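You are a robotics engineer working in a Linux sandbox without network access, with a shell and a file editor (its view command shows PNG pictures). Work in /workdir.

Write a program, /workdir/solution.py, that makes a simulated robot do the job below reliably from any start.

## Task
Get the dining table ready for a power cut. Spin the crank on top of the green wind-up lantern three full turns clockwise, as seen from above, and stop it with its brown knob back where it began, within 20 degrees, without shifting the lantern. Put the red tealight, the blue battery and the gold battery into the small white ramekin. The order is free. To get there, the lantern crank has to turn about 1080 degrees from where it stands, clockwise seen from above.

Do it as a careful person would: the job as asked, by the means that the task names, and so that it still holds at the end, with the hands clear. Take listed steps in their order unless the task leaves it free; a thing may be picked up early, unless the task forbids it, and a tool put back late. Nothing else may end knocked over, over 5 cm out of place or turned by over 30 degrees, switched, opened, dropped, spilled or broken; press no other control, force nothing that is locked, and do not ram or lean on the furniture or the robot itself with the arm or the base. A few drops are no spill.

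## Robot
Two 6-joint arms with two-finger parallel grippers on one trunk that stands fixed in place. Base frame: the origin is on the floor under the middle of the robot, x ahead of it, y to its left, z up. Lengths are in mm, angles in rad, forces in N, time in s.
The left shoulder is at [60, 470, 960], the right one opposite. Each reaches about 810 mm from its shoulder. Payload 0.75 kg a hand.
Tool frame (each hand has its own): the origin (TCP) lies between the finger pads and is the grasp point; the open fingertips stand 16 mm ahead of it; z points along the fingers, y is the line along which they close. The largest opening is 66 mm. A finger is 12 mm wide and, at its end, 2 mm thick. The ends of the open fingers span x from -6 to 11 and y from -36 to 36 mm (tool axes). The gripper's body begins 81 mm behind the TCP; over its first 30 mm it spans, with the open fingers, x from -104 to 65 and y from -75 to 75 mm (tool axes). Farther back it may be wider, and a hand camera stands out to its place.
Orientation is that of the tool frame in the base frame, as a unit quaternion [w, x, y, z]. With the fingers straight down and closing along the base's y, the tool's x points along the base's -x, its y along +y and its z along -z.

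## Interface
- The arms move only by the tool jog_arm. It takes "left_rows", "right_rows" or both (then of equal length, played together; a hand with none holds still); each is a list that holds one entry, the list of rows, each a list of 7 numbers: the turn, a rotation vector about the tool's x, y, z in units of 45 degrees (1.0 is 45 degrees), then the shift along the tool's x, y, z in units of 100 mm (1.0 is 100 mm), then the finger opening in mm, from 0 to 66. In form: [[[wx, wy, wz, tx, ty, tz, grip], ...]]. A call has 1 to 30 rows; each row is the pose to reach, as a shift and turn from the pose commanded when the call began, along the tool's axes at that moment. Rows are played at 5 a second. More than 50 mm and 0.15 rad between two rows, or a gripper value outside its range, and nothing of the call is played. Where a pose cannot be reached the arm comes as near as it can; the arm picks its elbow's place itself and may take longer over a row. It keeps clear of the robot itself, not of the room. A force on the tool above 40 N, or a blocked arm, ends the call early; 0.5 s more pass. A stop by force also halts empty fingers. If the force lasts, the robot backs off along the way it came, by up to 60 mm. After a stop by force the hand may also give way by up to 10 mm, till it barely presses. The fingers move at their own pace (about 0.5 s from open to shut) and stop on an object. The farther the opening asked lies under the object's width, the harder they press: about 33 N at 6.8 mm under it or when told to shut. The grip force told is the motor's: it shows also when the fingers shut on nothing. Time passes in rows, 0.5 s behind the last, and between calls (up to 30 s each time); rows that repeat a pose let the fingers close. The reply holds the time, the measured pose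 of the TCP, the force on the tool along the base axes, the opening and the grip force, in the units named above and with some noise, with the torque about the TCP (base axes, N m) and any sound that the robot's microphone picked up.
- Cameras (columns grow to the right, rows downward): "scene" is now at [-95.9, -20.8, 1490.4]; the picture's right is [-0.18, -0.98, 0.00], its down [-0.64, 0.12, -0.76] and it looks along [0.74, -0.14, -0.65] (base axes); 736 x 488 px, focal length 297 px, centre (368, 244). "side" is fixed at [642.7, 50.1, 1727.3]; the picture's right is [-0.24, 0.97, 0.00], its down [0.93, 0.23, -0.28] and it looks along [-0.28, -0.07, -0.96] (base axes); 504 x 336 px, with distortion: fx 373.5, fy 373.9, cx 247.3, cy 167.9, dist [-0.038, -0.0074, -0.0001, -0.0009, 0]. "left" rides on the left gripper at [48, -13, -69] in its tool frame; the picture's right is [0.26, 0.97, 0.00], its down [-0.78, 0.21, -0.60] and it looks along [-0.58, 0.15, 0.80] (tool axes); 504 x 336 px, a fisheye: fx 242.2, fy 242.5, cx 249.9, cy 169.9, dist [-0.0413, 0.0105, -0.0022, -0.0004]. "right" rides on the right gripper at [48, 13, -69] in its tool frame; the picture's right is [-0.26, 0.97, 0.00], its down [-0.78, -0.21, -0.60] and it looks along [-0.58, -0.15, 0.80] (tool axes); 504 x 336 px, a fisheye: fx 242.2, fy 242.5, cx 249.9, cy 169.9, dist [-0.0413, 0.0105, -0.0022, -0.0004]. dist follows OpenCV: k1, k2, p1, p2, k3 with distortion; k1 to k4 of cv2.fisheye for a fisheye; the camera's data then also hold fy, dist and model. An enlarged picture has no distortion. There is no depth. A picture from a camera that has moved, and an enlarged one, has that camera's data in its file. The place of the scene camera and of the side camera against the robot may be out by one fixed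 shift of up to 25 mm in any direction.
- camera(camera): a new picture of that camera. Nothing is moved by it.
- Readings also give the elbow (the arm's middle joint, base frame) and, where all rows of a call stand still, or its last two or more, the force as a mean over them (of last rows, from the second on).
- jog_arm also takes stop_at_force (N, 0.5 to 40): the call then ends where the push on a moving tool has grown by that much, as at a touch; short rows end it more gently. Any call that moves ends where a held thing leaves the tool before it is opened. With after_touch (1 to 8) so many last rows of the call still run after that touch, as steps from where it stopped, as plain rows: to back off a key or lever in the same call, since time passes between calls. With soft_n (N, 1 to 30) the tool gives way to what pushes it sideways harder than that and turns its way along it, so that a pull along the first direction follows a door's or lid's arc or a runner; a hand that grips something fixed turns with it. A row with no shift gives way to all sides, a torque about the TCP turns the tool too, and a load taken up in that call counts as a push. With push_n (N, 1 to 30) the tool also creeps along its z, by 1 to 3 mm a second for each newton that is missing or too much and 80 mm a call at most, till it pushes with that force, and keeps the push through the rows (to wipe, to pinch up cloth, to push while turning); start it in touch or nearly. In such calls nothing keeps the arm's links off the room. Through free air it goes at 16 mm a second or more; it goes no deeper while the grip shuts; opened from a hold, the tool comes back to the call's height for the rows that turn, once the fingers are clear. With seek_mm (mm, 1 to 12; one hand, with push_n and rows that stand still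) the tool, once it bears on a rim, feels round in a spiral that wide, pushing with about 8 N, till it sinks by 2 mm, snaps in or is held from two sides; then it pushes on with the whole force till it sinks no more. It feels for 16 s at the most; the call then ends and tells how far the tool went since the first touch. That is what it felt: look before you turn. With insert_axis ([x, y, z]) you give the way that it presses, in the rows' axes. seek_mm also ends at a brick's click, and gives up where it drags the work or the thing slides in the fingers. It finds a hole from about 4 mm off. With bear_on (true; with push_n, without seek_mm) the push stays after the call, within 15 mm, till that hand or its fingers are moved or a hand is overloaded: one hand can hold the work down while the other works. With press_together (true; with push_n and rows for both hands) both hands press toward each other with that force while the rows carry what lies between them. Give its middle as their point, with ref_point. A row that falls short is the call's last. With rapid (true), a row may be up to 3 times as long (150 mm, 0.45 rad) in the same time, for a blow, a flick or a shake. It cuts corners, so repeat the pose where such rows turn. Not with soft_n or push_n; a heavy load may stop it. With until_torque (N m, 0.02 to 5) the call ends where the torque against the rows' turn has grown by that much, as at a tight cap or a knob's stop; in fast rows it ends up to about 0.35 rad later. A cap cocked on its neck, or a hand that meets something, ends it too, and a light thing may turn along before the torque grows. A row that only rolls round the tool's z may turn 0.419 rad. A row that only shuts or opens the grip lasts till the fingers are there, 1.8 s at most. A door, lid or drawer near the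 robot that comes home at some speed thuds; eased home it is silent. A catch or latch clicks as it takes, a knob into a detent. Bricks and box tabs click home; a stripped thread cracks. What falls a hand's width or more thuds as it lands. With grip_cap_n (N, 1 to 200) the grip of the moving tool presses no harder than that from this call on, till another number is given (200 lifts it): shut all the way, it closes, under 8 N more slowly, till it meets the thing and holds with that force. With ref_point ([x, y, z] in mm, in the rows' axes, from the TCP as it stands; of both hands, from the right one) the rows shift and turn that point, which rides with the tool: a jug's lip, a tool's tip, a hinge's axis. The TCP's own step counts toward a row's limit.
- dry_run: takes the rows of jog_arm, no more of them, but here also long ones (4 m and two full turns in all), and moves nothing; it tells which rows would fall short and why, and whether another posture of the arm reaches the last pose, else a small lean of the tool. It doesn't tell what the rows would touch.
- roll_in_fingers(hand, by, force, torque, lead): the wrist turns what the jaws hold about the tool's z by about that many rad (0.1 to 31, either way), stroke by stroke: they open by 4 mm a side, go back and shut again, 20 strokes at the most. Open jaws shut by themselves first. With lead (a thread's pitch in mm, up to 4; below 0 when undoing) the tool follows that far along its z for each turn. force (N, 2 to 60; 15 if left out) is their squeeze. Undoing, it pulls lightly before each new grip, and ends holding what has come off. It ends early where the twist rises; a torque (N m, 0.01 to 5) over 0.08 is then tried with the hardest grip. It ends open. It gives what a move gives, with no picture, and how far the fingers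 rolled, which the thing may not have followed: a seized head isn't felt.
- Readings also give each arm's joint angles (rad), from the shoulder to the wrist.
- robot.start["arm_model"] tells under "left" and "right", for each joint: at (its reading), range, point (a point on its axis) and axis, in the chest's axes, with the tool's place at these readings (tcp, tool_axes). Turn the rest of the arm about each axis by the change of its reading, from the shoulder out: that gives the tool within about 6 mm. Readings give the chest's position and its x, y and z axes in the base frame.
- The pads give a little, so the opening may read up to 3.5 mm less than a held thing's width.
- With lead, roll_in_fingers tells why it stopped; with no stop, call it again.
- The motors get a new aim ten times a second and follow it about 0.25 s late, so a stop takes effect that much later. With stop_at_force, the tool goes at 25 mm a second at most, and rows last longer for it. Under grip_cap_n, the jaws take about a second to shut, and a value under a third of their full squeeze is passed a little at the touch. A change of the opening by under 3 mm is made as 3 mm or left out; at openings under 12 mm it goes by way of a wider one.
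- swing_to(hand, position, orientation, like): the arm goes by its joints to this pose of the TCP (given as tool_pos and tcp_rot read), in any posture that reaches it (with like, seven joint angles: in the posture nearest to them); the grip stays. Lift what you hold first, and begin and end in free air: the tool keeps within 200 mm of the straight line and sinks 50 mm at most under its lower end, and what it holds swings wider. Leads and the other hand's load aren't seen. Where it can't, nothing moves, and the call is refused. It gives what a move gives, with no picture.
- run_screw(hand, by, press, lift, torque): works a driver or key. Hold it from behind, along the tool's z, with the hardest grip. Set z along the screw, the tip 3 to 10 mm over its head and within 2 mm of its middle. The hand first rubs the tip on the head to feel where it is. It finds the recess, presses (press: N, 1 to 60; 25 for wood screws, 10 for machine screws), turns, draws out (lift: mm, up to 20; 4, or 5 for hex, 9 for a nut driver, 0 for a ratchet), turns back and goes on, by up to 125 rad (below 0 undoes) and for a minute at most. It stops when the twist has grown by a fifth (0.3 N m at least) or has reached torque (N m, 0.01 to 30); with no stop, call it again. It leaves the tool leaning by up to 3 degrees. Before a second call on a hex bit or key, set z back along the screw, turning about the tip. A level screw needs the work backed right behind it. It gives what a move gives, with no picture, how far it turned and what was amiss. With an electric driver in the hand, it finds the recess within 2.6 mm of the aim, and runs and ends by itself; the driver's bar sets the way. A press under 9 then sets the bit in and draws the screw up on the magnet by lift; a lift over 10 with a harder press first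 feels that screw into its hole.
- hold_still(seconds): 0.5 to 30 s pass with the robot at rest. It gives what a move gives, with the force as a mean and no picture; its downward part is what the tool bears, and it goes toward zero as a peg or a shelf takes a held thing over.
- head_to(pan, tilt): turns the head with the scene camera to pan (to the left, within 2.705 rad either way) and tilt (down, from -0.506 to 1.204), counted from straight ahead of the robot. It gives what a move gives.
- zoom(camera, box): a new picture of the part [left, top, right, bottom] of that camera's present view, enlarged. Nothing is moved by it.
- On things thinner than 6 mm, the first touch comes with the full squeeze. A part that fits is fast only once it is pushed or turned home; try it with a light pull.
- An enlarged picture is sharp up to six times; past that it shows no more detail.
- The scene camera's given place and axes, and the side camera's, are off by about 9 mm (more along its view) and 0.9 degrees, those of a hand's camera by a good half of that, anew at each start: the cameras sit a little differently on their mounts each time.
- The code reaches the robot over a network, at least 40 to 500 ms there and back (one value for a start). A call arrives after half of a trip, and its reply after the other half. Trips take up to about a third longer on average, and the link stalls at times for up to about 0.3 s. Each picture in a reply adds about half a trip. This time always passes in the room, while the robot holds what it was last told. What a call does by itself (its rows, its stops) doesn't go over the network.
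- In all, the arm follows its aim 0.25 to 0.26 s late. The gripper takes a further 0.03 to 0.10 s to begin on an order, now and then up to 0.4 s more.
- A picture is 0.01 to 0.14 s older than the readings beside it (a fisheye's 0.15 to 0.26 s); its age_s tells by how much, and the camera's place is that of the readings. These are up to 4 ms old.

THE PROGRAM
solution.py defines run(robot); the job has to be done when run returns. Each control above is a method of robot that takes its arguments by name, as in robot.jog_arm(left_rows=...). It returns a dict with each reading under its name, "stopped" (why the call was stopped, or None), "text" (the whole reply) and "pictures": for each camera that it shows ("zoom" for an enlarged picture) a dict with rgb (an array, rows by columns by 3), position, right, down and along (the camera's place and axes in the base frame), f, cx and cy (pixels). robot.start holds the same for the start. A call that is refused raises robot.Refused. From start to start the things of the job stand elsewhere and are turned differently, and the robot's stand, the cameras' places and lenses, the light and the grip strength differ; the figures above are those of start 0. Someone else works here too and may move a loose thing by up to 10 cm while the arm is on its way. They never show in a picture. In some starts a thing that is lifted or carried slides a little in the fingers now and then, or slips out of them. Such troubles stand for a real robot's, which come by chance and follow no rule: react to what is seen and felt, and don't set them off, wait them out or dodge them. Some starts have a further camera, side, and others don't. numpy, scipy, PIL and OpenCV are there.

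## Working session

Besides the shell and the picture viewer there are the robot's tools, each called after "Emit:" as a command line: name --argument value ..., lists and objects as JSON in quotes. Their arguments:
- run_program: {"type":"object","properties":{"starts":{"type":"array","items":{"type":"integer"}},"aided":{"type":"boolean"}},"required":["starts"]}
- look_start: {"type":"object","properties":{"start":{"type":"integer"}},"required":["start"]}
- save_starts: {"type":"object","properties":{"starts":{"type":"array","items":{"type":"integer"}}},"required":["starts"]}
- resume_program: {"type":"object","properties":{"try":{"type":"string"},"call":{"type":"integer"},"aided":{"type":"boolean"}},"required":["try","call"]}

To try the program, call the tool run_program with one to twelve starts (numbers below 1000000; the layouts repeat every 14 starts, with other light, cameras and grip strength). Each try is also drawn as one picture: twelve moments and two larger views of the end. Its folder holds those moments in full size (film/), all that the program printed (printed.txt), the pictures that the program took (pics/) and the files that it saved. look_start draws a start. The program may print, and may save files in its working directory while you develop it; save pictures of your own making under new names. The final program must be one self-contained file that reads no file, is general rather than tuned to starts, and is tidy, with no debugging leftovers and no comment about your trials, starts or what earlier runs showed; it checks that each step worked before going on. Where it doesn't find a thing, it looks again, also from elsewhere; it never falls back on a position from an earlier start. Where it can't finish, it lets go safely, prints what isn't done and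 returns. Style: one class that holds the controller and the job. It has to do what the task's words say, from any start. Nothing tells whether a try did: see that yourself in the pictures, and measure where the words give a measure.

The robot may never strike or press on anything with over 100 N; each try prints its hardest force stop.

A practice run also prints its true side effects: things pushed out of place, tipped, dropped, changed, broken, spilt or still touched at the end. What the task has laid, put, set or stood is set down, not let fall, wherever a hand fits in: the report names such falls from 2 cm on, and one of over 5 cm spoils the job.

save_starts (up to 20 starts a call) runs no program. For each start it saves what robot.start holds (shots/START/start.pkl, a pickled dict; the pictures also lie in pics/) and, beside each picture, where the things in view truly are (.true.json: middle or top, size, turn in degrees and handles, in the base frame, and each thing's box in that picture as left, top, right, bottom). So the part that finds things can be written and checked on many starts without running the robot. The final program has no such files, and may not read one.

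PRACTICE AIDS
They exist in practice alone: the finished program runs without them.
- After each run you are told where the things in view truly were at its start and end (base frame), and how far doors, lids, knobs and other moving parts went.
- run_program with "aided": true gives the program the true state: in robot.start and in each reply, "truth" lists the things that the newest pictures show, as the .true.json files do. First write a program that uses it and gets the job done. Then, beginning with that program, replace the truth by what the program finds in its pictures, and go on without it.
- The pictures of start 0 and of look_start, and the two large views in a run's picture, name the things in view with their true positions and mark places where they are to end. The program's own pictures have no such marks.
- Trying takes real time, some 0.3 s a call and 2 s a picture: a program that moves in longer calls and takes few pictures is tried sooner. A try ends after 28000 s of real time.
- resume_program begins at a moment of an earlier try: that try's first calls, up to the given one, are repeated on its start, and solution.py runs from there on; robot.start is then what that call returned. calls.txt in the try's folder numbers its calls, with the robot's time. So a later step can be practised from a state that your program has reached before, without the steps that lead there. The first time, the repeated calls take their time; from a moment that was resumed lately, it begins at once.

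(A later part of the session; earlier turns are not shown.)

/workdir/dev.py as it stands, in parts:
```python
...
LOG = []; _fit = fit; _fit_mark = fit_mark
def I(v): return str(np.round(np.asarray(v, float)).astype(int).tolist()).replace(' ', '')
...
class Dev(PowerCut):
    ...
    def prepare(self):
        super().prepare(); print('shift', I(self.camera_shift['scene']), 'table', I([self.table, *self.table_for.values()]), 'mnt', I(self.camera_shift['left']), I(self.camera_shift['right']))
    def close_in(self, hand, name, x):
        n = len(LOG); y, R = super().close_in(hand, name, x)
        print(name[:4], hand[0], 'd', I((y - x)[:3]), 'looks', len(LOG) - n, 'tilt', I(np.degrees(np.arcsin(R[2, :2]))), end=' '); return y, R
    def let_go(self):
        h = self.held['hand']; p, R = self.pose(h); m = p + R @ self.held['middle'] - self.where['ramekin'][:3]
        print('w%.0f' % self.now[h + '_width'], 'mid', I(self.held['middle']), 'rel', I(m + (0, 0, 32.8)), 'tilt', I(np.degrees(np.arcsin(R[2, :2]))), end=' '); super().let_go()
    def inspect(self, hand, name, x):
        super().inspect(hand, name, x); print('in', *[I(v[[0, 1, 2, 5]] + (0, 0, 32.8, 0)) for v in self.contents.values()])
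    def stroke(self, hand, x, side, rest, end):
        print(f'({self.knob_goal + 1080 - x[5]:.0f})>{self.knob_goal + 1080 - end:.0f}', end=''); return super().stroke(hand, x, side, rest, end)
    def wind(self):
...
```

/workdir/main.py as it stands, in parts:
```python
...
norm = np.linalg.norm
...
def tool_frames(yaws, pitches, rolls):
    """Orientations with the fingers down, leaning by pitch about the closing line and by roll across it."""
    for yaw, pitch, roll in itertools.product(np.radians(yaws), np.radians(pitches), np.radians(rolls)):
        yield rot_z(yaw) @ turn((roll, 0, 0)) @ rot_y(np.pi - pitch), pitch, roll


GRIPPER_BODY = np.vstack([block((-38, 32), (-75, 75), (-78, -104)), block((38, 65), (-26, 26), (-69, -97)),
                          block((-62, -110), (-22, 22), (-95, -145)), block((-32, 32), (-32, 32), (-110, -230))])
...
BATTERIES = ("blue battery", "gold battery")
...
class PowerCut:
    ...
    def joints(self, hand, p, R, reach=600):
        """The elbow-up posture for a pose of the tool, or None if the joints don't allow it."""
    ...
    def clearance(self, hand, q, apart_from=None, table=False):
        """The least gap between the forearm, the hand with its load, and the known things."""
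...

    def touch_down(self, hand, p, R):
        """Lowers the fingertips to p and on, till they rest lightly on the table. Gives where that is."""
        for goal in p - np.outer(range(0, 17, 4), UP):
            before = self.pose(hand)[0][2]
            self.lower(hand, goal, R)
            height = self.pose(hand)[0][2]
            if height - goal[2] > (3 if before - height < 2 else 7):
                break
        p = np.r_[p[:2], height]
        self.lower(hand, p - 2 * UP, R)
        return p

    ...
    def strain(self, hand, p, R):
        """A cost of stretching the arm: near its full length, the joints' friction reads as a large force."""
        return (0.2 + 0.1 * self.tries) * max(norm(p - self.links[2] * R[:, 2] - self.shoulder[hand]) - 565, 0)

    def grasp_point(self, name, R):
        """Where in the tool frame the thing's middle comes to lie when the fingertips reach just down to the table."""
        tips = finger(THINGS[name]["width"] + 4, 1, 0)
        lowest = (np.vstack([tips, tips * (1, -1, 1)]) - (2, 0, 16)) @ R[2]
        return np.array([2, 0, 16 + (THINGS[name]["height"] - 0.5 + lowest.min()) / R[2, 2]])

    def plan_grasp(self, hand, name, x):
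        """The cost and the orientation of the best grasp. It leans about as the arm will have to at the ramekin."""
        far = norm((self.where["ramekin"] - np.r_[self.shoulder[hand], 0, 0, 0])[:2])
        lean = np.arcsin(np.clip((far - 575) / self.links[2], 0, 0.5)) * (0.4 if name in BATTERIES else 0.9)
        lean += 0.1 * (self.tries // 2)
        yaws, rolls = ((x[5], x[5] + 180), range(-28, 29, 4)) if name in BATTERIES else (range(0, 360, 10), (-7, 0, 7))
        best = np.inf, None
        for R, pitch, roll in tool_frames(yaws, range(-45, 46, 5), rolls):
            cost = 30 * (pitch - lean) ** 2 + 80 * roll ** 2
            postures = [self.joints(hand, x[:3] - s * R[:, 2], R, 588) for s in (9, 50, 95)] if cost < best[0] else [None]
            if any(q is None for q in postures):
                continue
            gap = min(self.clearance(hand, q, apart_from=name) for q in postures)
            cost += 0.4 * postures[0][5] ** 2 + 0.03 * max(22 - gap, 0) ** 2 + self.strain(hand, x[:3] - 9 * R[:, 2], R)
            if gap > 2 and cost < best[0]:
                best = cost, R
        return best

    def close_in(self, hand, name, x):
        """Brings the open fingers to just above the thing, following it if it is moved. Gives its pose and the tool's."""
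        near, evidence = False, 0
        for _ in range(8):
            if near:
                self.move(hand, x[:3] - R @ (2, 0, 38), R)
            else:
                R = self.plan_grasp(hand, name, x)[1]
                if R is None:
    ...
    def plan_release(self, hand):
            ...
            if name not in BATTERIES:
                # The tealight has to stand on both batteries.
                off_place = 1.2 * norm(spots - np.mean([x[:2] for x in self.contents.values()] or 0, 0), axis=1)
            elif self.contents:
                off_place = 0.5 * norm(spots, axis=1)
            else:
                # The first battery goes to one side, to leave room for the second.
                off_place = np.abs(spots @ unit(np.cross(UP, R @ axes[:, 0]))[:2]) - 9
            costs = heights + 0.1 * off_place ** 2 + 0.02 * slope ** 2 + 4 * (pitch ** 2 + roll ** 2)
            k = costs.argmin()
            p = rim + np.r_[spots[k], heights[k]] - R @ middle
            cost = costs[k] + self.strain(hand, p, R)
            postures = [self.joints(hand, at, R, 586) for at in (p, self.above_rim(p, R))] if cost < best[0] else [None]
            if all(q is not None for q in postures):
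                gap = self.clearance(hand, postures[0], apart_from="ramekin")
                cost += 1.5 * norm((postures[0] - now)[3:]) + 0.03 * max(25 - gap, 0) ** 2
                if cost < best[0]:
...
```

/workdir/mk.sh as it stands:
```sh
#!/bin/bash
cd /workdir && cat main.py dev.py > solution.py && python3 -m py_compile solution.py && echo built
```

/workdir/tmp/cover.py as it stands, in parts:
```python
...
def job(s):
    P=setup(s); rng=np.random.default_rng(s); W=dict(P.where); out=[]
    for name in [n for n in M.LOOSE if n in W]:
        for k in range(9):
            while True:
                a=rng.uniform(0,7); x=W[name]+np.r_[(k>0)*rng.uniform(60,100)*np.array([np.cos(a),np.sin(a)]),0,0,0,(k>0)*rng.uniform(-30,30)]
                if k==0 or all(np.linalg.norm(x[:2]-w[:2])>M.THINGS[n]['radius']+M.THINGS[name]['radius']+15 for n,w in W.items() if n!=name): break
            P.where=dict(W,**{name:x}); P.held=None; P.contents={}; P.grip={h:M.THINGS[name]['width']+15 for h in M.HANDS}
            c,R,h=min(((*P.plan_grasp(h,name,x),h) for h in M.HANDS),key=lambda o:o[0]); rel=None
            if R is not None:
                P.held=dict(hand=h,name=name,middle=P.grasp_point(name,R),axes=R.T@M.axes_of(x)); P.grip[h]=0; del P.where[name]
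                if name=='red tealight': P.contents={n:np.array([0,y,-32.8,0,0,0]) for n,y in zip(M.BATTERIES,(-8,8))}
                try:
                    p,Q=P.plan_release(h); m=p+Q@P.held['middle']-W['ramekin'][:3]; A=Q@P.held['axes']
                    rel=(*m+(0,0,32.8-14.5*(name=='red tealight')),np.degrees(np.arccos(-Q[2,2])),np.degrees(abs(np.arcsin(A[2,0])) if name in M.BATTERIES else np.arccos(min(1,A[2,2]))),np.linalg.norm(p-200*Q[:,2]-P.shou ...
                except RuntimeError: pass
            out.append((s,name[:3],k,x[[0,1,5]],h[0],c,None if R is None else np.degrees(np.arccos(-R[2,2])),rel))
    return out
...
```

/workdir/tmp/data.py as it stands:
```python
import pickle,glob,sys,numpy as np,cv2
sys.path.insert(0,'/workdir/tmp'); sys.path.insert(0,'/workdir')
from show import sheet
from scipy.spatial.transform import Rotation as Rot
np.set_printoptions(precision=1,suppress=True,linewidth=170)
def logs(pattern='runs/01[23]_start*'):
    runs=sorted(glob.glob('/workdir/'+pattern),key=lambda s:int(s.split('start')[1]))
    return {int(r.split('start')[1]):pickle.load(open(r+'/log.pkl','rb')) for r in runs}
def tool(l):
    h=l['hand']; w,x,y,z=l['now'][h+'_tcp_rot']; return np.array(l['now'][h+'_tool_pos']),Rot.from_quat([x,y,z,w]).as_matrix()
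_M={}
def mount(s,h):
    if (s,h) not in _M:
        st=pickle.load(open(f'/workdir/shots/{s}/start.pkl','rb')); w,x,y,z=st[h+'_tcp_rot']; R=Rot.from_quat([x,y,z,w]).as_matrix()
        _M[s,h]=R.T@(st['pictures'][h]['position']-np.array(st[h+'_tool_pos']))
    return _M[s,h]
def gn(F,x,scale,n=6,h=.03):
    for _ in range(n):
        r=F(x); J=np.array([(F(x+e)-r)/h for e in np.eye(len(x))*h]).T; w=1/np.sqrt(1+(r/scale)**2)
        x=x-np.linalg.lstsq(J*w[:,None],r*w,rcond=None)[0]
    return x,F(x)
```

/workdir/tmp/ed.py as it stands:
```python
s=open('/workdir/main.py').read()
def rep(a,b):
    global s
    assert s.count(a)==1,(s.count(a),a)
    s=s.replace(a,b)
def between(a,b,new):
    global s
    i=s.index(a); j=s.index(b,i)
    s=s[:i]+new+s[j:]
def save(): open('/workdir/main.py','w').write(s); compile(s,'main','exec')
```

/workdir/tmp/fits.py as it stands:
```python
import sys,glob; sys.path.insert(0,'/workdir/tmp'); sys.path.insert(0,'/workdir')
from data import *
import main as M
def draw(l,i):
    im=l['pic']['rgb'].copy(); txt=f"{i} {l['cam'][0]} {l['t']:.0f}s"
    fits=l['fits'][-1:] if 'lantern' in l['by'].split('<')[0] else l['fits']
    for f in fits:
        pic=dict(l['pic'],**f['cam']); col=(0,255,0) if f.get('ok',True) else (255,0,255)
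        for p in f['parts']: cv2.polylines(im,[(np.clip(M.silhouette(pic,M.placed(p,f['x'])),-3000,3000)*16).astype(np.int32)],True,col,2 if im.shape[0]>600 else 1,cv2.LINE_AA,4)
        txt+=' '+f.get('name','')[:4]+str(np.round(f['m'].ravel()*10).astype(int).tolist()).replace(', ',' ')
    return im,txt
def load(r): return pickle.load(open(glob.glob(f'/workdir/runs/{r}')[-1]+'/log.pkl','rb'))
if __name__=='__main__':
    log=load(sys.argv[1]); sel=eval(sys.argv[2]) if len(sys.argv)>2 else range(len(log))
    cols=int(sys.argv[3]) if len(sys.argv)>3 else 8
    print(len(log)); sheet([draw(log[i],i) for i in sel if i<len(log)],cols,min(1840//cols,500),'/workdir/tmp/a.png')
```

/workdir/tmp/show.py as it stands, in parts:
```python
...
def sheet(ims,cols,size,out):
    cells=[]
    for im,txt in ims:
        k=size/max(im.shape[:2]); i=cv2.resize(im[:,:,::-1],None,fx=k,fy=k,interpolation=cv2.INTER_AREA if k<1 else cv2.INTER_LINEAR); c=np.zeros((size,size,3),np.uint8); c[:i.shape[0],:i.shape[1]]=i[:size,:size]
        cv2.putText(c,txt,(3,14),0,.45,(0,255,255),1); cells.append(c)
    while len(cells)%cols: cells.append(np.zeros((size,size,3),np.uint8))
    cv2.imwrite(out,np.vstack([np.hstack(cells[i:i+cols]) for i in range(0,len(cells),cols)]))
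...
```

```bash
cd /workdir/tmp; cat ../runs/026_start0/printed.txt | cut -c1-200; cat > t12.py <<'E'
from fits import *
for r in sorted(glob.glob('/workdir/runs/02[56]_start*'),key=lambda r:int(r.split('start')[1])):
    log=pickle.load(open(r+'/log.pkl','rb')); seen=[]; first=None
    for l in log:
        for t in l['truth'] or []:
            if t['name'] in('tealight','rechargeable battery','ramekin') and 'centre' in t and abs(t['foot_top_z'][0]-760)<1.5:
                c=np.array(t['centre'][:2])
                if not any(n==t['name'] and np.linalg.norm(c-d)<15 for n,d,_,_ in seen): seen.append((t['name'],c,t['yaw'],l['t']))
    print(r.split('/')[-1],*['%s%s y%d t%d d%d|'%(n[:3],c.astype(int).tolist(),y,t,min(np.hypot(c[0]-60,c[1]-s) for s in(470,-470))) for n,c,y,t in seen])
E
python3 t12.py
```

```text
shift [8,1,-1] table [757,759,756] mnt [5,-1,-4] [2,-4,3]
Trouble: the left hand doesn't see the gold battery
gold l d [7,-3,1] looks 2 tilt [-10,0] w13 mid [2,0,10] rel [0,-8,12] tilt [-14,-21] in [4,-17,0,172]
blue r d [-7,1,-2] looks 2 tilt [0,0] w13 mid [-3,0,11] rel [3,6,4] tilt [-5,7] in [0,-16,0,175] [-5,6,1,159]
red  l d [9,-3,2] looks 2 tilt [-25,0] w36 mid [2,0,11] rel [6,-8,20] tilt [-25,0] in [0,-16,0,175] [-5,6,1,159] [7,-11,12,35]
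(-0)>108(114)>288(284)>468(475)>648(643)>828(836)>1008(1003)>1075(1080)
Done.
026_start0 tea[647, 199] y102 t10 d646| rec[531, -230] y134 t10 d528| rec[555, 153] y115 t10 d587| ram[438, -85] y-135 t20 d539| tea[700, -205] y-135 t20 d692| rec[435, -95] y170 t104 d530| rec[434, -76] y160 t151 d543|
026_start1 tea[648, 117] y156 t10 d685| rec[534, -118] y-74 t10 d590| rec[424, 67] y54 t10 d543| ram[438, -14] y-135 t19 d592| tea[700, -134] y-135 t19 d722| rec[449, -11] y79 t79 d601| rec[429, -11] y-110 t130 d588|
025_start2 tea[650, 275] y149 t10 d621| rec[617, -240] y154 t10 d602| rec[545, 81] y-158 t10 d621| ram[438, -14] y-135 t23 d592| tea[700, -134] y-135 t23 d722| rec[437, -20] y-179 t95 d587| rec[441, 0] y173 t152 d605|
026_start3 tea[533, 188] y-39 t11 d550| rec[482, -207] y14 t11 d497| rec[433, 61] y142 t11 d553| ram[403, -49] y-135 t27 d543| tea[665, -170] y-135 t27 d675| rec[408, -56] y45 t323 d540| tea[399, -49] y-66 t647 d540|
026_start4 tea[552, 134] y58 t10 d595| rec[538, -98] y-96 t10 d605| rec[595, 263] y80 t10 d573| ram[474, 21] y-135 t21 d610| tea[735, -99] y-135 t21 d770| rec[476, 16] y-91 t83 d615| rec[459, 23] y79 t139 d599|
026_start5 tea[489, 113] y176 t11 d558| rec[540, -199] y-82 t11 d551| rec[502, 195] y-94 t11 d520| ram[403, 21] y-135 t21 d565| tea[665, -99] y-135 t21 d709| rec[410, 21] y-140 t286 d569| tea[576, 133] y-178 t305 d616|
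026_start6 tea[597, 109] y118 t11 d647| rec[552, -160] y153 t11 d581| rec[535, 190] y-132 t11 d551| ram[403, -49] y-135 t24 d543| tea[665, -170] y-135 t24 d675| rec[400, -54] y152 t183 d537| rec[412, -36] y147 t242 d558|
026_start7 tea[581, 153] y-126 t11 d609| rec[465, -129] y102 t11 d529| rec[444, 83] y-29 t11 d545| ram[403, 21] y-135 t24 d565| tea[665, -99] y-135 t24 d709| rec[413, 24] y119 t96 d568|
026_start8 tea[525, 94] y-131 t10 d597| rec[622, -249] y-149 t10 d603| rec[459, 104] y-152 t10 d541| ram[403, -49] y-135 t21 d543| tea[665, -170] y-135 t21 d675| rec[411, -54] y-111 t102 d544| rec[395, -44] y-117 t153 d541|
026_start9 tea[595, 235] y70 t10 d584| rec[514, -66] y175 t10 d607| rec[487, 168] y-156 t10 d523| ram[438, 57] y-135 t23 d559| tea[700, -64] y-135 t23 d757|
026_start10 tea[609, 131] y51 t10 d645| rec[552, -204] y35 t10 d559| rec[457, 27] y115 t10 d594| ram[438, -85] y-135 t20 d539| tea[700, -205] y-135 t20 d692| rec[447, -88] y58 t475 d543|
026_start11 tea[537, 152] y61 t10 d573| rec[540, -172] y108 t10 d564| rec[554, 87] y-161 t10 d625| ram[438, -14] y-135 t20 d592| tea[700, -134] y-135 t20 d722| rec[447, -10] y128 t215 d601| rec[427, -24] y136 t321 d577|
026_start12 tea[549, 120] y123 t10 d601| rec[619, -195] y44 t10 d622| rec[515, -11] y-44 t10 d646| ram[438, -85] y-135 t21 d539| tea[700, -205] y-135 t21 d692|
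```

```bash
cd /workdir/tmp; python3 - <<'E'
from fits import *
ims=[]
for s in (0,4,12,5):
    log=load(f'026_start{s}')
    l=[l for l in log if l['by'].startswith('survey')][0]
    ims.append((l['pic']['rgb'],str(s)))
print(ims[0][0].shape); sheet(ims,2,700,'a.png')
E
```

```text
(488, 736, 3)
```

View /workdir/tmp/a.png

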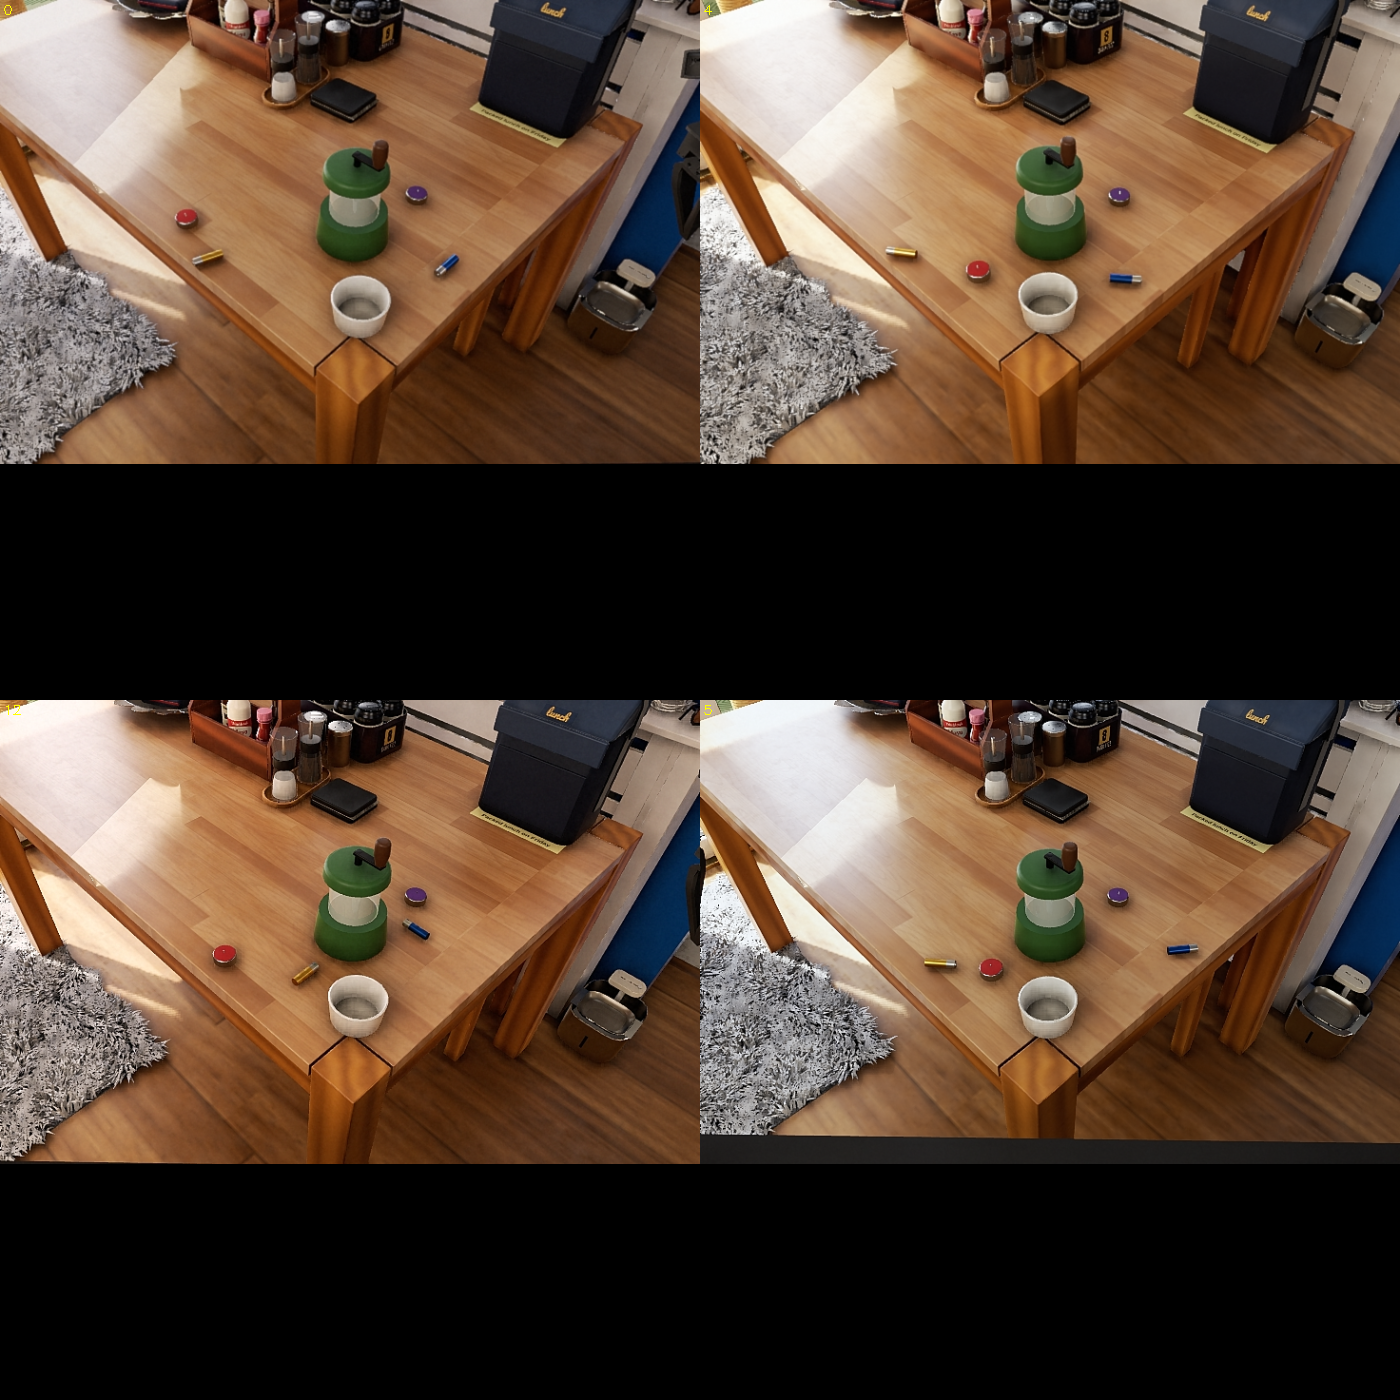

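```bash
cd /workdir/tmp; cat > t12.py <<'E'
from fits import *
for r in sorted(glob.glob('/workdir/runs/'+sys.argv[1]),key=lambda r:int(r.split('start')[1])):
    log=pickle.load(open(r+'/log.pkl','rb')); seen={}
    for l in log:
        for f in l['fits']:
            if f.get('ok') and f['name'] in M.LOOSE and ('survey' in l['by'] or 'close_in' in l['by']):
                v=seen.setdefault(f['name'][:3],[])
                if not v or np.linalg.norm(v[-1][:2]-f['x'][:2])>33: v.append(f['x'])
    print(r.split('/')[-1],*[n+' '+'>'.join('(%d,%d,y%d,d%d)'%(c[0],c[1],c[5]%180,min(np.hypot(c[0]-60,c[1]-s) for s in(470,-470))) for c in v) for n,v in seen.items() if len(v)>1])
E
python3 t12.py '02[56]_start*'
```

```text
026_start0 gol (537,158,y115,d569)>(512,80,y113,d596) red (628,203,y92,d627)>(451,-89,y110,d545)
026_start1 red (645,123,y83,d680)>(448,-25,y12,d590)
025_start2 red (647,278,y82,d618)>(453,-26,y17,d592)
026_start3 blu (453,-213,y14,d469)>(554,-229,y12,d550) gol (440,74,y141,d548)>(474,66,y166,d578)
026_start4
026_start5 red (495,104,y55,d568)>(582,129,y84,d623)>(420,15,y41,d580)
026_start6 red (613,110,y27,d660)>(413,-57,y10,d543)
026_start7 red (600,152,y42,d626)>(415,25,y23,d569)
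026_start8 gol (458,94,y26,d547)>(433,29,y27,d577) red (525,83,y73,d605)>(415,-52,y115,d548)
026_start9
026_start10 blu (549,-198,y35,d559)>(533,-227,y33,d531)>(447,-94,y60,d539) gol (467,42,y115,d590)>(510,-61,y118,d608) red (622,147,y65,d648)>(605,118,y60,d648)
026_start11 gol (273,-42,y172,d477)>(537,89,y19,d611)>(276,-43,y172,d478)>(552,85,y19,d624)>(291,-46,y172,d482)>(553,76,y20,d631)>(292,-46,y172,d483) red (521,154,y68,d558)>(451,-22,y16,d594)
026_start12
```

```bash
cd /workdir/tmp; cat > edit3.py <<'E'
from ed import *
between('    def plan_grasp(self','    def close_in(','''    def plan_grasp(self, hand, name, x):
        """The cost and the orientation of the best grasp. It leans about as the arm will have to at the ramekin."""
        far = norm(self.where["ramekin"][:2] - self.shoulder[hand][:2])
        release = np.arcsin(np.clip((far - 575) / self.links[2], 0, 0.5))
        lean = release * (0.7 if name in BATTERIES else 0.9) + 0.1 * (self.tries // 2)
        yaws, rolls = ((x[5], x[5] + 180), range(-28, 29, 4)) if name in BATTERIES else (range(0, 360, 10), (-7, 0, 7))
        best = np.inf, None
        for R, pitch, roll in tool_frames(yaws, range(-45, 51, 5), rolls):
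            cost = 30 * (pitch - lean) ** 2 + 80 * roll ** 2 + 35 * release ** 2
            if cost > best[0] or (GRIPPER_BODY - self.grasp_point(name, R)).dot(R[2]).min() < 0:
                continue
            postures = [self.joints(hand, x[:3] - s * R[:, 2], R, 588) for s in (9, 50, 95)]
            if any(q is None for q in postures):
                continue
            gap = min(self.clearance(hand, q, apart_from=name) for q in postures)
            cost += 0.4 * postures[0][5] ** 2 + 0.03 * max(22 - gap, 0) ** 2 + self.strain(hand, x[:3] - 9 * R[:, 2], R)
            if gap > 2 and cost < best[0]:
                best = cost, R
        return best

''')
rep('0.02 * slope ** 2','0.01 * slope ** 2')
save()
E
python3 edit3.py; sed -i 's/for k in range(9)/for k in range(int(sys.argv[1]))/' cover.py; OMP_NUM_THREADS=1 python3 cover.py 3
```

```text
126 137.26368522644043
0 gol 0 [555. 153. 115.] l 9 20 [ -3.   -9.   15.9  28.4   4.9 578.7]
0 gol 1 [613.9 136.  128.8] l 10 25 [ -3.   -6.   13.7  25.9   0.  584.3]
0 gol 2 [586.6 242.1 117.5] l 9 20 [ -3.   -9.   15.9  28.4   4.9 578.7]
1 red 0 [648. 117. 156.] l 8 35 [  0.    0.    7.4  20.   15.  564.6]
1 red 2 [704.   53.7 181. ] l inf None None
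6 red 1 [661.   94.7 114.4] l 11 40 [  0.    0.    8.7  25.   15.  554.6]
10 gol 0 [457.  27. 115.] l 9 20 [ -3.   -6.   11.6  25.9   5.  585.8]
10 gol 1 [511.  106.7  98.6] l 9 20 [ -3.   -6.   11.6  25.9   5.  585.8]
10 gol 2 [525.8   4.9 143.2] l 11 35 [ -3.   -6.   16.4  30.7   5.  568.7]
12 gol 0 [515. -11. -44.] l 11 35 [ -3.   -6.   16.4  30.7   5.  568.8]
12 gol 1 [498.9  54.6 -33.8] l 9 20 [ -3.   -6.   11.6  25.9   5.  585.9]
12 gol 2 [606.3  21.6 -21.2] l 16 45 [ -3.   -6.   15.2  30.7  14.9 568.1]
13 red 1 [744.7 129.7 -87.7] l inf None None
13 red 2 [ 722.2  114.1 -118.2] l inf None None
[[  4.1  15.    5.  563.9]
 [  9.3  25.    9.9 583.7]
 [ 16.4  30.7  15.  585.9]]
```

```bash
cd /workdir; grep -n "release \*\|def touch_down\|def find_rim\|def survey\|see_near\|locate" main.py; python3 - <<'E'
s=open('dev.py').read()
s=s.replace('''    def inspect(self, hand, name, x):
        super().inspect(hand, name, x); print(''','''    def touch_down(self, hand, p, R):
        q = super().touch_down(hand, p, R); print('td%.0f F%s' % ((q - p)[2], I(self.now[hand + '_contact_force'])), end=' '); return q
    def inspect(self, hand, name, x):
        ok = super().inspect(hand, name, x); print(''').replace("for v in self.contents.values()])\n","for v in self.contents.values()]); return ok\n")
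s=s.replace("print('shift', I(self.camera_shift['scene']), 'table', I([self.table, *self.table_for.values()]), 'mnt', I(self.camera_shift['left']), I(self.camera_shift['right']))","print('table', I([self.table, *self.table_for.values()]))")
s=s.replace("'d', I((y - x)[:3]), 'looks', len(LOG) - n, 'tilt', I(","'n%d' % (len(LOG) - n), I(").replace("'mid', I(self.held['middle']), 'rel', I(m + (0, 0, 32.8)), 'tilt', I(","'rel', I(m + (0, 0, 32.8)), I(")
s=s.replace("print(f'({self.knob_goal + 1080 - x[5]:.0f})>{self.knob_goal + 1080 - end:.0f}', end='')","print(f'{self.knob_goal + 1080 - x[5]:.0f}', end=' ')")
open('dev.py','w').write(s)
E
./mk.sh; tail -22 dev.py
```

```text
281:def find_rim(pic, x, slack, rise):
533:    def touch_down(self, hand, p, R):
736:    def survey(self):
782:        lean = release * (0.7 if name in BATTERIES else 0.9) + 0.1 * (self.tries // 2)
786:            cost = 30 * (pitch - lean) ** 2 + 80 * roll ** 2 + 35 * release ** 2
built
        LOG.append(dict(pic=dict(pic, hidden=None), cam=camera, fits=[], by='<'.join(f.function for f in _i.stack()[1:7] if f.function != 'look'), t=self.now['time_s'], truth=self.now.get('truth'),
                        q=self.posture(camera) if camera in HANDS else None, pose=self.pose(camera) if camera in HANDS else None, width=self.now.get(camera + '_width')))
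        return pic
    def prepare(self):
        super().prepare(); print('table', I([self.table, *self.table_for.values()]))
    def close_in(self, hand, name, x):
        n = len(LOG); y, R = super().close_in(hand, name, x)
        print(name[:4], hand[0], 'n%d' % (len(LOG) - n), I(np.degrees(np.arcsin(R[2, :2]))), end=' '); return y, R
    def let_go(self):
        h = self.held['hand']; p, R = self.pose(h); m = p + R @ self.held['middle'] - self.where['ramekin'][:3]
        print('w%.0f' % self.now[h + '_width'], 'rel', I(m + (0, 0, 32.8)), I(np.degrees(np.arcsin(R[2, :2]))), end=' '); super().let_go()
    def touch_down(self, hand, p, R):
        q = super().touch_down(hand, p, R); print('td%.0f F%s' % ((q - p)[2], I(self.now[hand + '_contact_force'])), end=' '); return q
    def inspect(self, hand, name, x):
        ok = super().inspect(hand, name, x); print('in', *[I(v[[0, 1, 2, 5]] + (0, 0, 32.8, 0)) for v in self.contents.values()]); return ok
    def stroke(self, hand, x, side, rest, end):
        print(f'{self.knob_goal + 1080 - x[5]:.0f}', end=' '); return super().stroke(hand, x, side, rest, end)
    def wind(self):
        super().wind(); print(f'({self.knob_goal + 1080 - self.knob:.0f})')
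def run(robot):
    try: Dev(robot).run()
    finally: pickle.dump(LOG, open('log.pkl', 'wb'))
```

Emit:
run_program --starts '[12,13,10,9,3,5,11,0]' --aided true

```text
start 12: the program ran to its end; ended at 335 s after 204 calls; force stops 0; side effects: none; picture: runs/029_start12/film.png
truly, at the start (base frame, mm): lantern crank middle [586.0, -107.0, 944.0], turned to 0.0 degrees (shut 0.0, open 360.0); tealight middle [549.0, 120.0, 767.0], turned 123.0 degrees; ramekin top [438.0, -85.0, 764.0], turned -135.0 degrees; rechargeable battery middle [619.0, -195.0, 767.0], turned 44.0 degrees; rechargeable battery middle [515.0, -11.0, 767.0], turned -44.0 degrees; ramekin middle [438.0, -85.0, 783.0], turned -135.0 degrees; wind-up lantern middle [608.0, -85.0, 835.0], turned -135.0 degrees
truly, at the end (base frame, mm): lantern crank middle [589.0, -110.0, 944.0], turned to 1072.8 degrees (shut 0.0, open 360.0); tealight middle [439.0, -87.0, 785.0], turned 102.0 degrees; ramekin top [438.0, -85.0, 764.0], turned -136.0 degrees; rechargeable battery middle [450.0, -84.0, 771.0], turned 98.0 degrees; rechargeable battery middle [423.0, -86.0, 771.0], turned -87.0 degrees
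truly, parts that move: lantern crank turns from 0 (shut) to 360 (open) degrees: 0 at the start, 0 to 1072.8 on the way, 1072.8 at the end; wallet flap turns from 0 (shut) to 175 (open) degrees: -0 at the start, -0 to -0 on the way, -0 at the end; salt mill top turns from 0 (shut) to 360 (open) degrees: 0 at the start, 0 to 0 on the way, 0 at the end
table [759,761,757]
blue r n2 [-25,8] td1 F[5,0,8] w13 rel [7,4,7] [-15,-7] in [8,1,5,101]
gold l n2 [-30,0] td1 F[4,-5,6] w13 rel [-1,2,19] [-29,7] in [11,2,0,99] [-15,6,2,93]
red  l n2 [-25,0] td0 F[7,-3,6] w36 rel [0,0,24] [-30,0] in [11,2,0,99] [-16,-2,0,273] [2,-4,12,49]
0 108 286 471 646 833 1005 (1074)
Done.

start 13: the program ran to its end; ended at 364 s after 200 calls; force stops 0; side effects: none; picture: runs/029_start13/film.png
truly, at the start (base frame, mm): lantern crank middle [586.0, -36.0, 944.0], turned to 0.0 degrees (shut 0.0, open 360.0); tealight middle [679.0, 204.0, 767.0], turned -90.0 degrees; ramekin top [438.0, -14.0, 764.0], turned -135.0 degrees; rechargeable battery middle [574.0, -218.0, 767.0], turned -80.0 degrees; rechargeable battery middle [453.0, 95.0, 767.0], turned -69.0 degrees; ramekin middle [438.0, -14.0, 783.0], turned -135.0 degrees; wind-up lantern middle [608.0, -14.0, 835.0], turned -135.0 degrees
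truly, at the end (base frame, mm): lantern crank middle [586.0, -37.0, 944.0], turned to 1079.7 degrees (shut 0.0, open 360.0); tealight middle [437.0, -14.0, 785.0], turned -120.0 degrees; ramekin top [438.0, -14.0, 764.0], turned -135.0 degrees; rechargeable battery middle [447.0, -4.0, 771.0], turned -51.0 degrees; rechargeable battery middle [431.0, -15.0, 771.0], turned -48.0 degrees
truly, parts that move: lantern crank turns from 0 (shut) to 360 (open) degrees: 0 at the start, 0 to 1079.7 on the way, 1079.7 at the end; salt mill top turns from 0 (shut) to 360 (open) degrees: 0 at the start, 0 to 0 on the way, 0 at the end; wallet flap turns from 0 (shut) to 175 (open) degrees: -0 at the start, -0 to -0 on the way, -0 at the end
table [761,760,763]
gold l n2 [-10,0] td1 F[-15,16,5] w14 rel [-7,-3,6] [-15,-7] in [-6,-2,1,-50]
blue r n2 [0,-4] td1 F[-4,-1,9] w13 rel [-1,-1,14] [-5,-6] in [-8,-3,3,-48] [7,6,6,-52]
red  l n2 [-35,0] td1 F[23,-11,-9] w36 rel [0,0,25] [-25,0] in [-8,-3,3,-48] [11,7,0,-52] [0,-1,11,17]
0 102 283 460 642 822 1003 1074 (1081)
Done.

start 10: the program ran to its end; ended at 412 s after 269 calls; force stops 0; side effects: none; picture: runs/029_start10/film.png
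truly, at the start (base frame, mm): lantern crank middle [586.0, -107.0, 944.0], turned to 0.0 degrees (shut 0.0, open 360.0); tealight middle [609.0, 131.0, 767.0], turned 51.0 degrees; ramekin top [438.0, -85.0, 764.0], turned -135.0 degrees; rechargeable battery middle [552.0, -204.0, 767.0], turned 35.0 degrees; rechargeable battery middle [457.0, 27.0, 767.0], turned 115.0 degrees; ramekin middle [438.0, -85.0, 783.0], turned -135.0 degrees; wind-up lantern middle [608.0, -85.0, 835.0], turned -135.0 degrees
truly, at the end (base frame, mm): lantern crank middle [585.0, -106.0, 944.0], turned to 1081.6 degrees (shut 0.0, open 360.0); tealight middle [423.0, -86.0, 780.0], turned 40.0 degrees; ramekin top [438.0, -85.0, 764.0], turned -135.0 degrees; rechargeable battery middle [451.0, -82.0, 771.0], turned 92.0 degrees; rechargeable battery middle [435.0, -89.0, 771.0], turned 97.0 degrees; ramekin middle [438.0, -85.0, 783.0], turned -135.0 degrees
truly, parts that move: lantern crank turns from 0 (shut) to 360 (open) degrees: 0 at the start, 0 to 1081.6 on the way, 1081.6 at the end; salt mill top turns from 0 (shut) to 360 (open) degrees: 0 at the start, 0 to 0 on the way, 0 at the end; wallet flap turns from 0 (shut) to 175 (open) degrees: -0 at the start, -0 to -0 on the way, -0 at the end
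Trouble: the left fingers don't show clearly
Trouble: the left fingers don't show clearly
table [761,760,762]
gold r n2 [-5,-12] td-0 F[15,20,9] w13 rel [-5,-1,2] [-10,7] in [-7,-5,7,98]
blue r n2 [10,-4] td1 F[0,-1,11] w12 rel [11,0,13] [5,7] in [-8,-4,8,98] [9,4,5,93]
red  l n2 [-25,0] td1 F[17,-13,-7] w36 rel [-6,-1,28] [-30,-7] in [-8,-4,8,98] [-15,1,11,-164]
0 109 287 469 650 830 1007 1070 (1084)
in [-8,-4,8,98] [-16,2,0,-163] [11,5,3,92]
Done.

start 9: the program ran to its end; ended at 404 s after 219 calls; force stops 0; side effects: none; picture: runs/029_start9/film.png
truly, at the start (base frame, mm): lantern crank middle [586.0, 35.0, 944.0], turned to 0.0 degrees (shut 0.0, open 360.0); tealight middle [595.0, 235.0, 767.0], turned 70.0 degrees; ramekin top [438.0, 57.0, 764.0], turned -135.0 degrees; rechargeable battery middle [514.0, -66.0, 767.0], turned 175.0 degrees; rechargeable battery middle [487.0, 168.0, 767.0], turned -156.0 degrees; ramekin middle [438.0, 57.0, 783.0], turned -135.0 degrees; wind-up lantern middle [608.0, 57.0, 835.0], turned -135.0 degrees
truly, at the end (base frame, mm): lantern crank middle [585.0, 36.0, 944.0], turned to 1082.6 degrees (shut 0.0, open 360.0); tealight middle [440.0, 52.0, 785.0], turned -11.0 degrees; ramekin top [438.0, 56.0, 764.0], turned -135.0 degrees; rechargeable battery middle [437.0, 67.0, 771.0], turned -156.0 degrees; rechargeable battery middle [439.0, 45.0, 771.0], turned -158.0 degrees
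truly, parts that move: lantern crank turns from 0 (shut) to 360 (open) degrees: 0 at the start, 0 to 1082.6 on the way, 1082.6 at the end; salt mill top turns from 0 (shut) to 360 (open) degrees: 0 at the start, 0 to 0 on the way, 0 at the end; wallet flap turns from 0 (shut) to 175 (open) degrees: -0 at the start, -0 to -0 on the way, -0 at the end
table [759,757,762]
Trouble: the blue battery isn't where it was
blue r n2 [-20,4] td1 F[11,10,8] w13 rel [-2,6,10] [-25,7] in [-1,6,2,-151]
gold l n2 [0,0] td-2 F[-9,8,9] w13 rel [-3,0,18] [-5,0] in [-1,11,0,-159] [-2,-11,1,-160]
red  l n2 [-5,0] td-0 F[6,-1,12] w36 rel [2,-4,19] [-5,0] in [-1,12,0,-158] [-2,-11,1,-160] [2,-6,12,6]
0 179 366 538 728 897 (1083)
Done.

start 3: the program ran to its end; ended at 457 s after 244 calls; force stops 0; side effects: none; picture: runs/029_start3/film.png
truly, at the start (base frame, mm): lantern crank middle [551.0, -71.0, 944.0], turned to 0.0 degrees (shut 0.0, open 360.0); tealight middle [533.0, 188.0, 767.0], turned -39.0 degrees; ramekin top [403.0, -49.0, 764.0], turned -135.0 degrees; rechargeable battery middle [482.0, -207.0, 767.0], turned 14.0 degrees; rechargeable battery middle [433.0, 61.0, 767.0], turned 142.0 degrees; ramekin middle [403.0, -49.0, 783.0], turned -135.0 degrees; wind-up lantern middle [573.0, -49.0, 835.0], turned -135.0 degrees
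truly, at the end (base frame, mm): lantern crank middle [554.0, -75.0, 944.0], turned to 1072.1 degrees (shut 0.0, open 360.0); tealight middle [420.0, -53.0, 788.0], turned -51.0 degrees; ramekin top [403.0, -50.0, 764.0], turned -135.0 degrees; rechargeable battery middle [410.0, -43.0, 779.0], turned 31.0 degrees; rechargeable battery middle [400.0, -57.0, 771.0], turned 133.0 degrees
truly, parts that move: lantern crank turns from 0 (shut) to 360 (open) degrees: 0 at the start, 0 to 1072.1 on the way, 1072.1 at the end; wallet flap turns from 0 (shut) to 175 (open) degrees: -0 at the start, -0 to -0 on the way, -0 at the end; salt mill top turns from 0 (shut) to 360 (open) degrees: 0 at the start, 0 to 0 on the way, 0 at the end
Trouble: the left fingers don't show clearly
table [762,764,761]
gold l n2 [-10,0] td-3 F[3,-4,10] w12 rel [-3,-6,4] [-15,-7] in [-4,-6,1,132]
Trouble: the blue battery isn't where it was
blue r n2 [0,0] td1 F[-12,-13,4] w12 rel [1,3,16] [0,0] in [-6,-8,5,136] [-8,-1,2,214]
red  l n2 [-10,0] td-0 F[-15,10,5] w36 rel [-7,-4,27] [-15,-7] in [-6,-8,5,136] [-9,-1,17,219] [-6,-3,25,86]
-0 105 279 467 639 826 998 (1074)
Done.

start 5: the program ran to its end; ended at 348 s after 205 calls; force stops 0; side effects: none; picture: runs/029_start5/film.png
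truly, at the start (base frame, mm): lantern crank middle [551.0, -1.0, 944.0], turned to 0.0 degrees (shut 0.0, open 360.0); tealight middle [489.0, 113.0, 767.0], turned 176.0 degrees; ramekin top [403.0, 21.0, 764.0], turned -135.0 degrees; rechargeable battery middle [540.0, -199.0, 767.0], turned -82.0 degrees; rechargeable battery middle [502.0, 195.0, 767.0], turned -94.0 degrees; ramekin middle [403.0, 21.0, 783.0], turned -135.0 degrees; wind-up lantern middle [573.0, 21.0, 835.0], turned -135.0 degrees
truly, at the end (base frame, mm): lantern crank middle [553.0, -3.0, 944.0], turned to 1071.5 degrees (shut 0.0, open 360.0); tealight middle [404.0, 22.0, 785.0], turned 155.0 degrees; ramekin top [400.0, 21.0, 764.0], turned -135.0 degrees; rechargeable battery middle [415.0, 25.0, 771.0], turned -69.0 degrees; rechargeable battery middle [392.0, 20.0, 771.0], turned -71.0 degrees
truly, parts that move: lantern crank turns from 0 (shut) to 360 (open) degrees: 0 at the start, 0 to 1071.5 on the way, 1071.5 at the end; salt mill top turns from 0 (shut) to 360 (open) degrees: 0 at the start, 0 to 0 on the way, 0 at the end; wallet flap turns from 0 (shut) to 175 (open) degrees: -0 at the start, -0 to -0 on the way, -0 at the end
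table [760,757,762]
blue r n2 [-5,0] td-0 F[4,0,11] w12 rel [8,1,2] [-5,-13] in [7,0,3,-68]
gold l n2 [0,0] td6 F[-12,7,9] w12 rel [-4,-2,17] [0,7] in [13,4,5,-68] [-8,-2,0,-69]
red  l n2 [-15,7] td6 F[-3,2,11] w37 rel [3,0,22] [-15,7] in [13,4,5,-68] [-10,-3,5,-71] [4,0,12,44]
-0 192 367 552 727 913 (1074)
Done.

start 11: the program ran to its end; ended at 327 s after 204 calls; force stops 0; side effects: none; picture: runs/029_start11/film.png
truly, at the start (base frame, mm): lantern crank middle [586.0, -36.0, 944.0], turned to 0.0 degrees (shut 0.0, open 360.0); tealight middle [537.0, 152.0, 767.0], turned 61.0 degrees; ramekin top [438.0, -14.0, 764.0], turned -135.0 degrees; rechargeable battery middle [540.0, -172.0, 767.0], turned 108.0 degrees; rechargeable battery middle [554.0, 87.0, 767.0], turned -161.0 degrees; ramekin middle [438.0, -14.0, 783.0], turned -135.0 degrees; wind-up lantern middle [608.0, -14.0, 835.0], turned -135.0 degrees
truly, at the end (base frame, mm): lantern crank middle [585.0, -35.0, 944.0], turned to 1082.4 degrees (shut 0.0, open 360.0); tealight middle [433.0, -16.0, 785.0], turned 40.0 degrees; ramekin top [438.0, -14.0, 764.0], turned -135.0 degrees; rechargeable battery middle [439.0, -4.0, 771.0], turned 162.0 degrees; rechargeable battery middle [435.0, -21.0, 771.0], turned 170.0 degrees
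truly, parts that move: lantern crank turns from 0 (shut) to 360 (open) degrees: 0 at the start, 0 to 1082.4 on the way, 1082.4 at the end; wallet flap turns from 0 (shut) to 175 (open) degrees: -0 at the start, -0 to -0 on the way, -0 at the end; salt mill top turns from 0 (shut) to 360 (open) degrees: 0 at the start, 0 to 0 on the way, 0 at the end
table [760,761,760]
gold l n2 [-19,-16] td2 F[11,-10,8] w12 rel [1,-8,4] [-15,-7] in [-6,-5,5,169]
blue r n2 [0,0] td-0 F[-15,-9,6] w13 rel [4,13,18] [0,-14] in [-5,-8,5,172] [0,9,1,163]
red  l n2 [-10,0] td-0 F[7,-3,5] w37 rel [0,-2,24] [-15,0] in [-5,-8,5,172] [0,9,1,163] [-5,-2,12,41]
0 103 288 462 648 823 1009 1070 (1084)
Done.

start 0: the program ran to its end; ended at 1290 s after 939 calls; force stops 0; side effects: none; picture: runs/029_start0/film.png
truly, at the start (base frame, mm): lantern crank middle [586.0, -107.0, 944.0], turned to 0.0 degrees (shut 0.0, open 360.0); tealight middle [647.0, 199.0, 767.0], turned 102.0 degrees; ramekin top [438.0, -85.0, 764.0], turned -135.0 degrees; rechargeable battery middle [531.0, -230.0, 767.0], turned 134.0 degrees; rechargeable battery middle [555.0, 153.0, 767.0], turned 115.0 degrees; ramekin middle [438.0, -85.0, 783.0], turned -135.0 degrees; wind-up lantern middle [608.0, -85.0, 835.0], turned -135.0 degrees
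truly, at the end (base frame, mm): lantern crank middle [586.0, -109.0, 944.0], turned to 1075.7 degrees (shut 0.0, open 360.0); tealight middle [646.0, 205.0, 767.0], turned 105.0 degrees; ramekin top [438.0, -87.0, 764.0], turned -137.0 degrees; rechargeable battery middle [433.0, -93.0, 771.0], turned 136.0 degrees; rechargeable battery middle [567.0, 169.0, 767.0], turned 121.0 degrees
truly, parts that move: lantern crank turns from 0 (shut) to 360 (open) degrees: 0 at the start, 0 to 1075.7 on the way, 1075.7 at the end; salt mill top turns from 0 (shut) to 360 (open) degrees: 0 at the start, 0 to 0 on the way, 0 at the end; wallet flap turns from 0 (shut) to 175 (open) degrees: -0 at the start, -0 to -0 on the way, -0 at the end
table [756,758,755]
gold l n3 [-20,0] td5 F[12,-4,6] Trouble: the left hand doesn't see the ramekin
w13 rel [126,227,-2] [-20,0] gold l n3 [-20,0] td5 F[7,-2,7] Trouble: the left hand doesn't see the ramekin
w13 rel [129,232,-1] [-20,0] gold l n3 [-25,0] td8 F[7,-1,8] Trouble: the left hand doesn't see the ramekin
w13 rel [130,231,-1] [-25,0] gold l n7 [-25,0] td7 F[-10,7,9] Trouble: the left hand doesn't see the ramekin
w13 rel [130,235,-2] [-25,0] Trouble: the gold battery doesn't stay in its place
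Trouble: the gold battery doesn't stay in its place
Trouble: the gold battery doesn't stay in its place
gold l n3 [-35,0] td8 F[18,-7,-10] Trouble: the left hand doesn't see the ramekin
w12 rel [132,238,-2] [-35,0] blue r n2 [0,0] td1 F[-23,-12,9] w13 rel [-6,-8,1] [0,-7] in [-7,-7,4,137]
red  l n2 [-25,0] td1 F[-16,6,8] Trouble: the left hand doesn't see the ramekin
w36 rel [215,286,-2] [-25,0] red  l n2 [-25,0] td1 F[4,-2,10] Trouble: the left hand doesn't see the ramekin
w36 rel [215,286,-1] [-25,0] red  l n2 [-30,0] td2 F[24,-13,-8] Trouble: the left hand doesn't see the ramekin
w36 rel [214,286,-1] [-30,0] red  l n2 [-30,0] td1 F[22,-13,-9] Trouble: the left hand doesn't see the ramekin
w36 rel [215,286,0] [-30,0] red  l n2 [-30,0] td2 F[17,-8,-9] Trouble: the left hand doesn't see the ramekin
w36 rel [213,287,-1] [-30,0] red  l n2 [-35,0] td2 F[27,-6,-9] Trouble: the left hand doesn't see the ramekin
w36 rel [211,290,-1] [-35,0] red  l n2 [-40,0] td1 F[2,1,6] Trouble: the left hand doesn't see the ramekin
w36 rel [214,289,-2] [-40,0] red  l n2 [-40,0] td2 F[18,-5,-11] Trouble: the left hand doesn't see the ramekin
w36 rel [212,290,-1] [-40,0] 0 112 281 473 640 834 1000 (1079)
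gold l n3 [-20,0] td5 F[-19,11,7] Trouble: the left hand doesn't see the ramekin
w12 rel [135,241,-2] [-20,0] gold l n3 [-20,0] td5 F[2,2,10] Trouble: the left hand doesn't see the ramekin
w13 rel [135,241,-1] [-20,0] Trouble: the gold battery doesn't stay in its place
gold l n3 [-25,0] td8 F[4,0,4] Trouble: the left hand doesn't see the ramekin
w13 rel [137,242,-1] [-25,0] Trouble: the gold battery doesn't stay in its place
gold l n3 [-30,0] td7 F[20,-9,-8] Trouble: the left hand doesn't see the ramekin
w13 rel [140,242,-1] [-30,0] Trouble: the gold battery doesn't stay in its place
Trouble: the gold battery doesn't stay in its place
Not done: the gold battery isn't in the ramekin; the red tealight isn't in the ramekin
```

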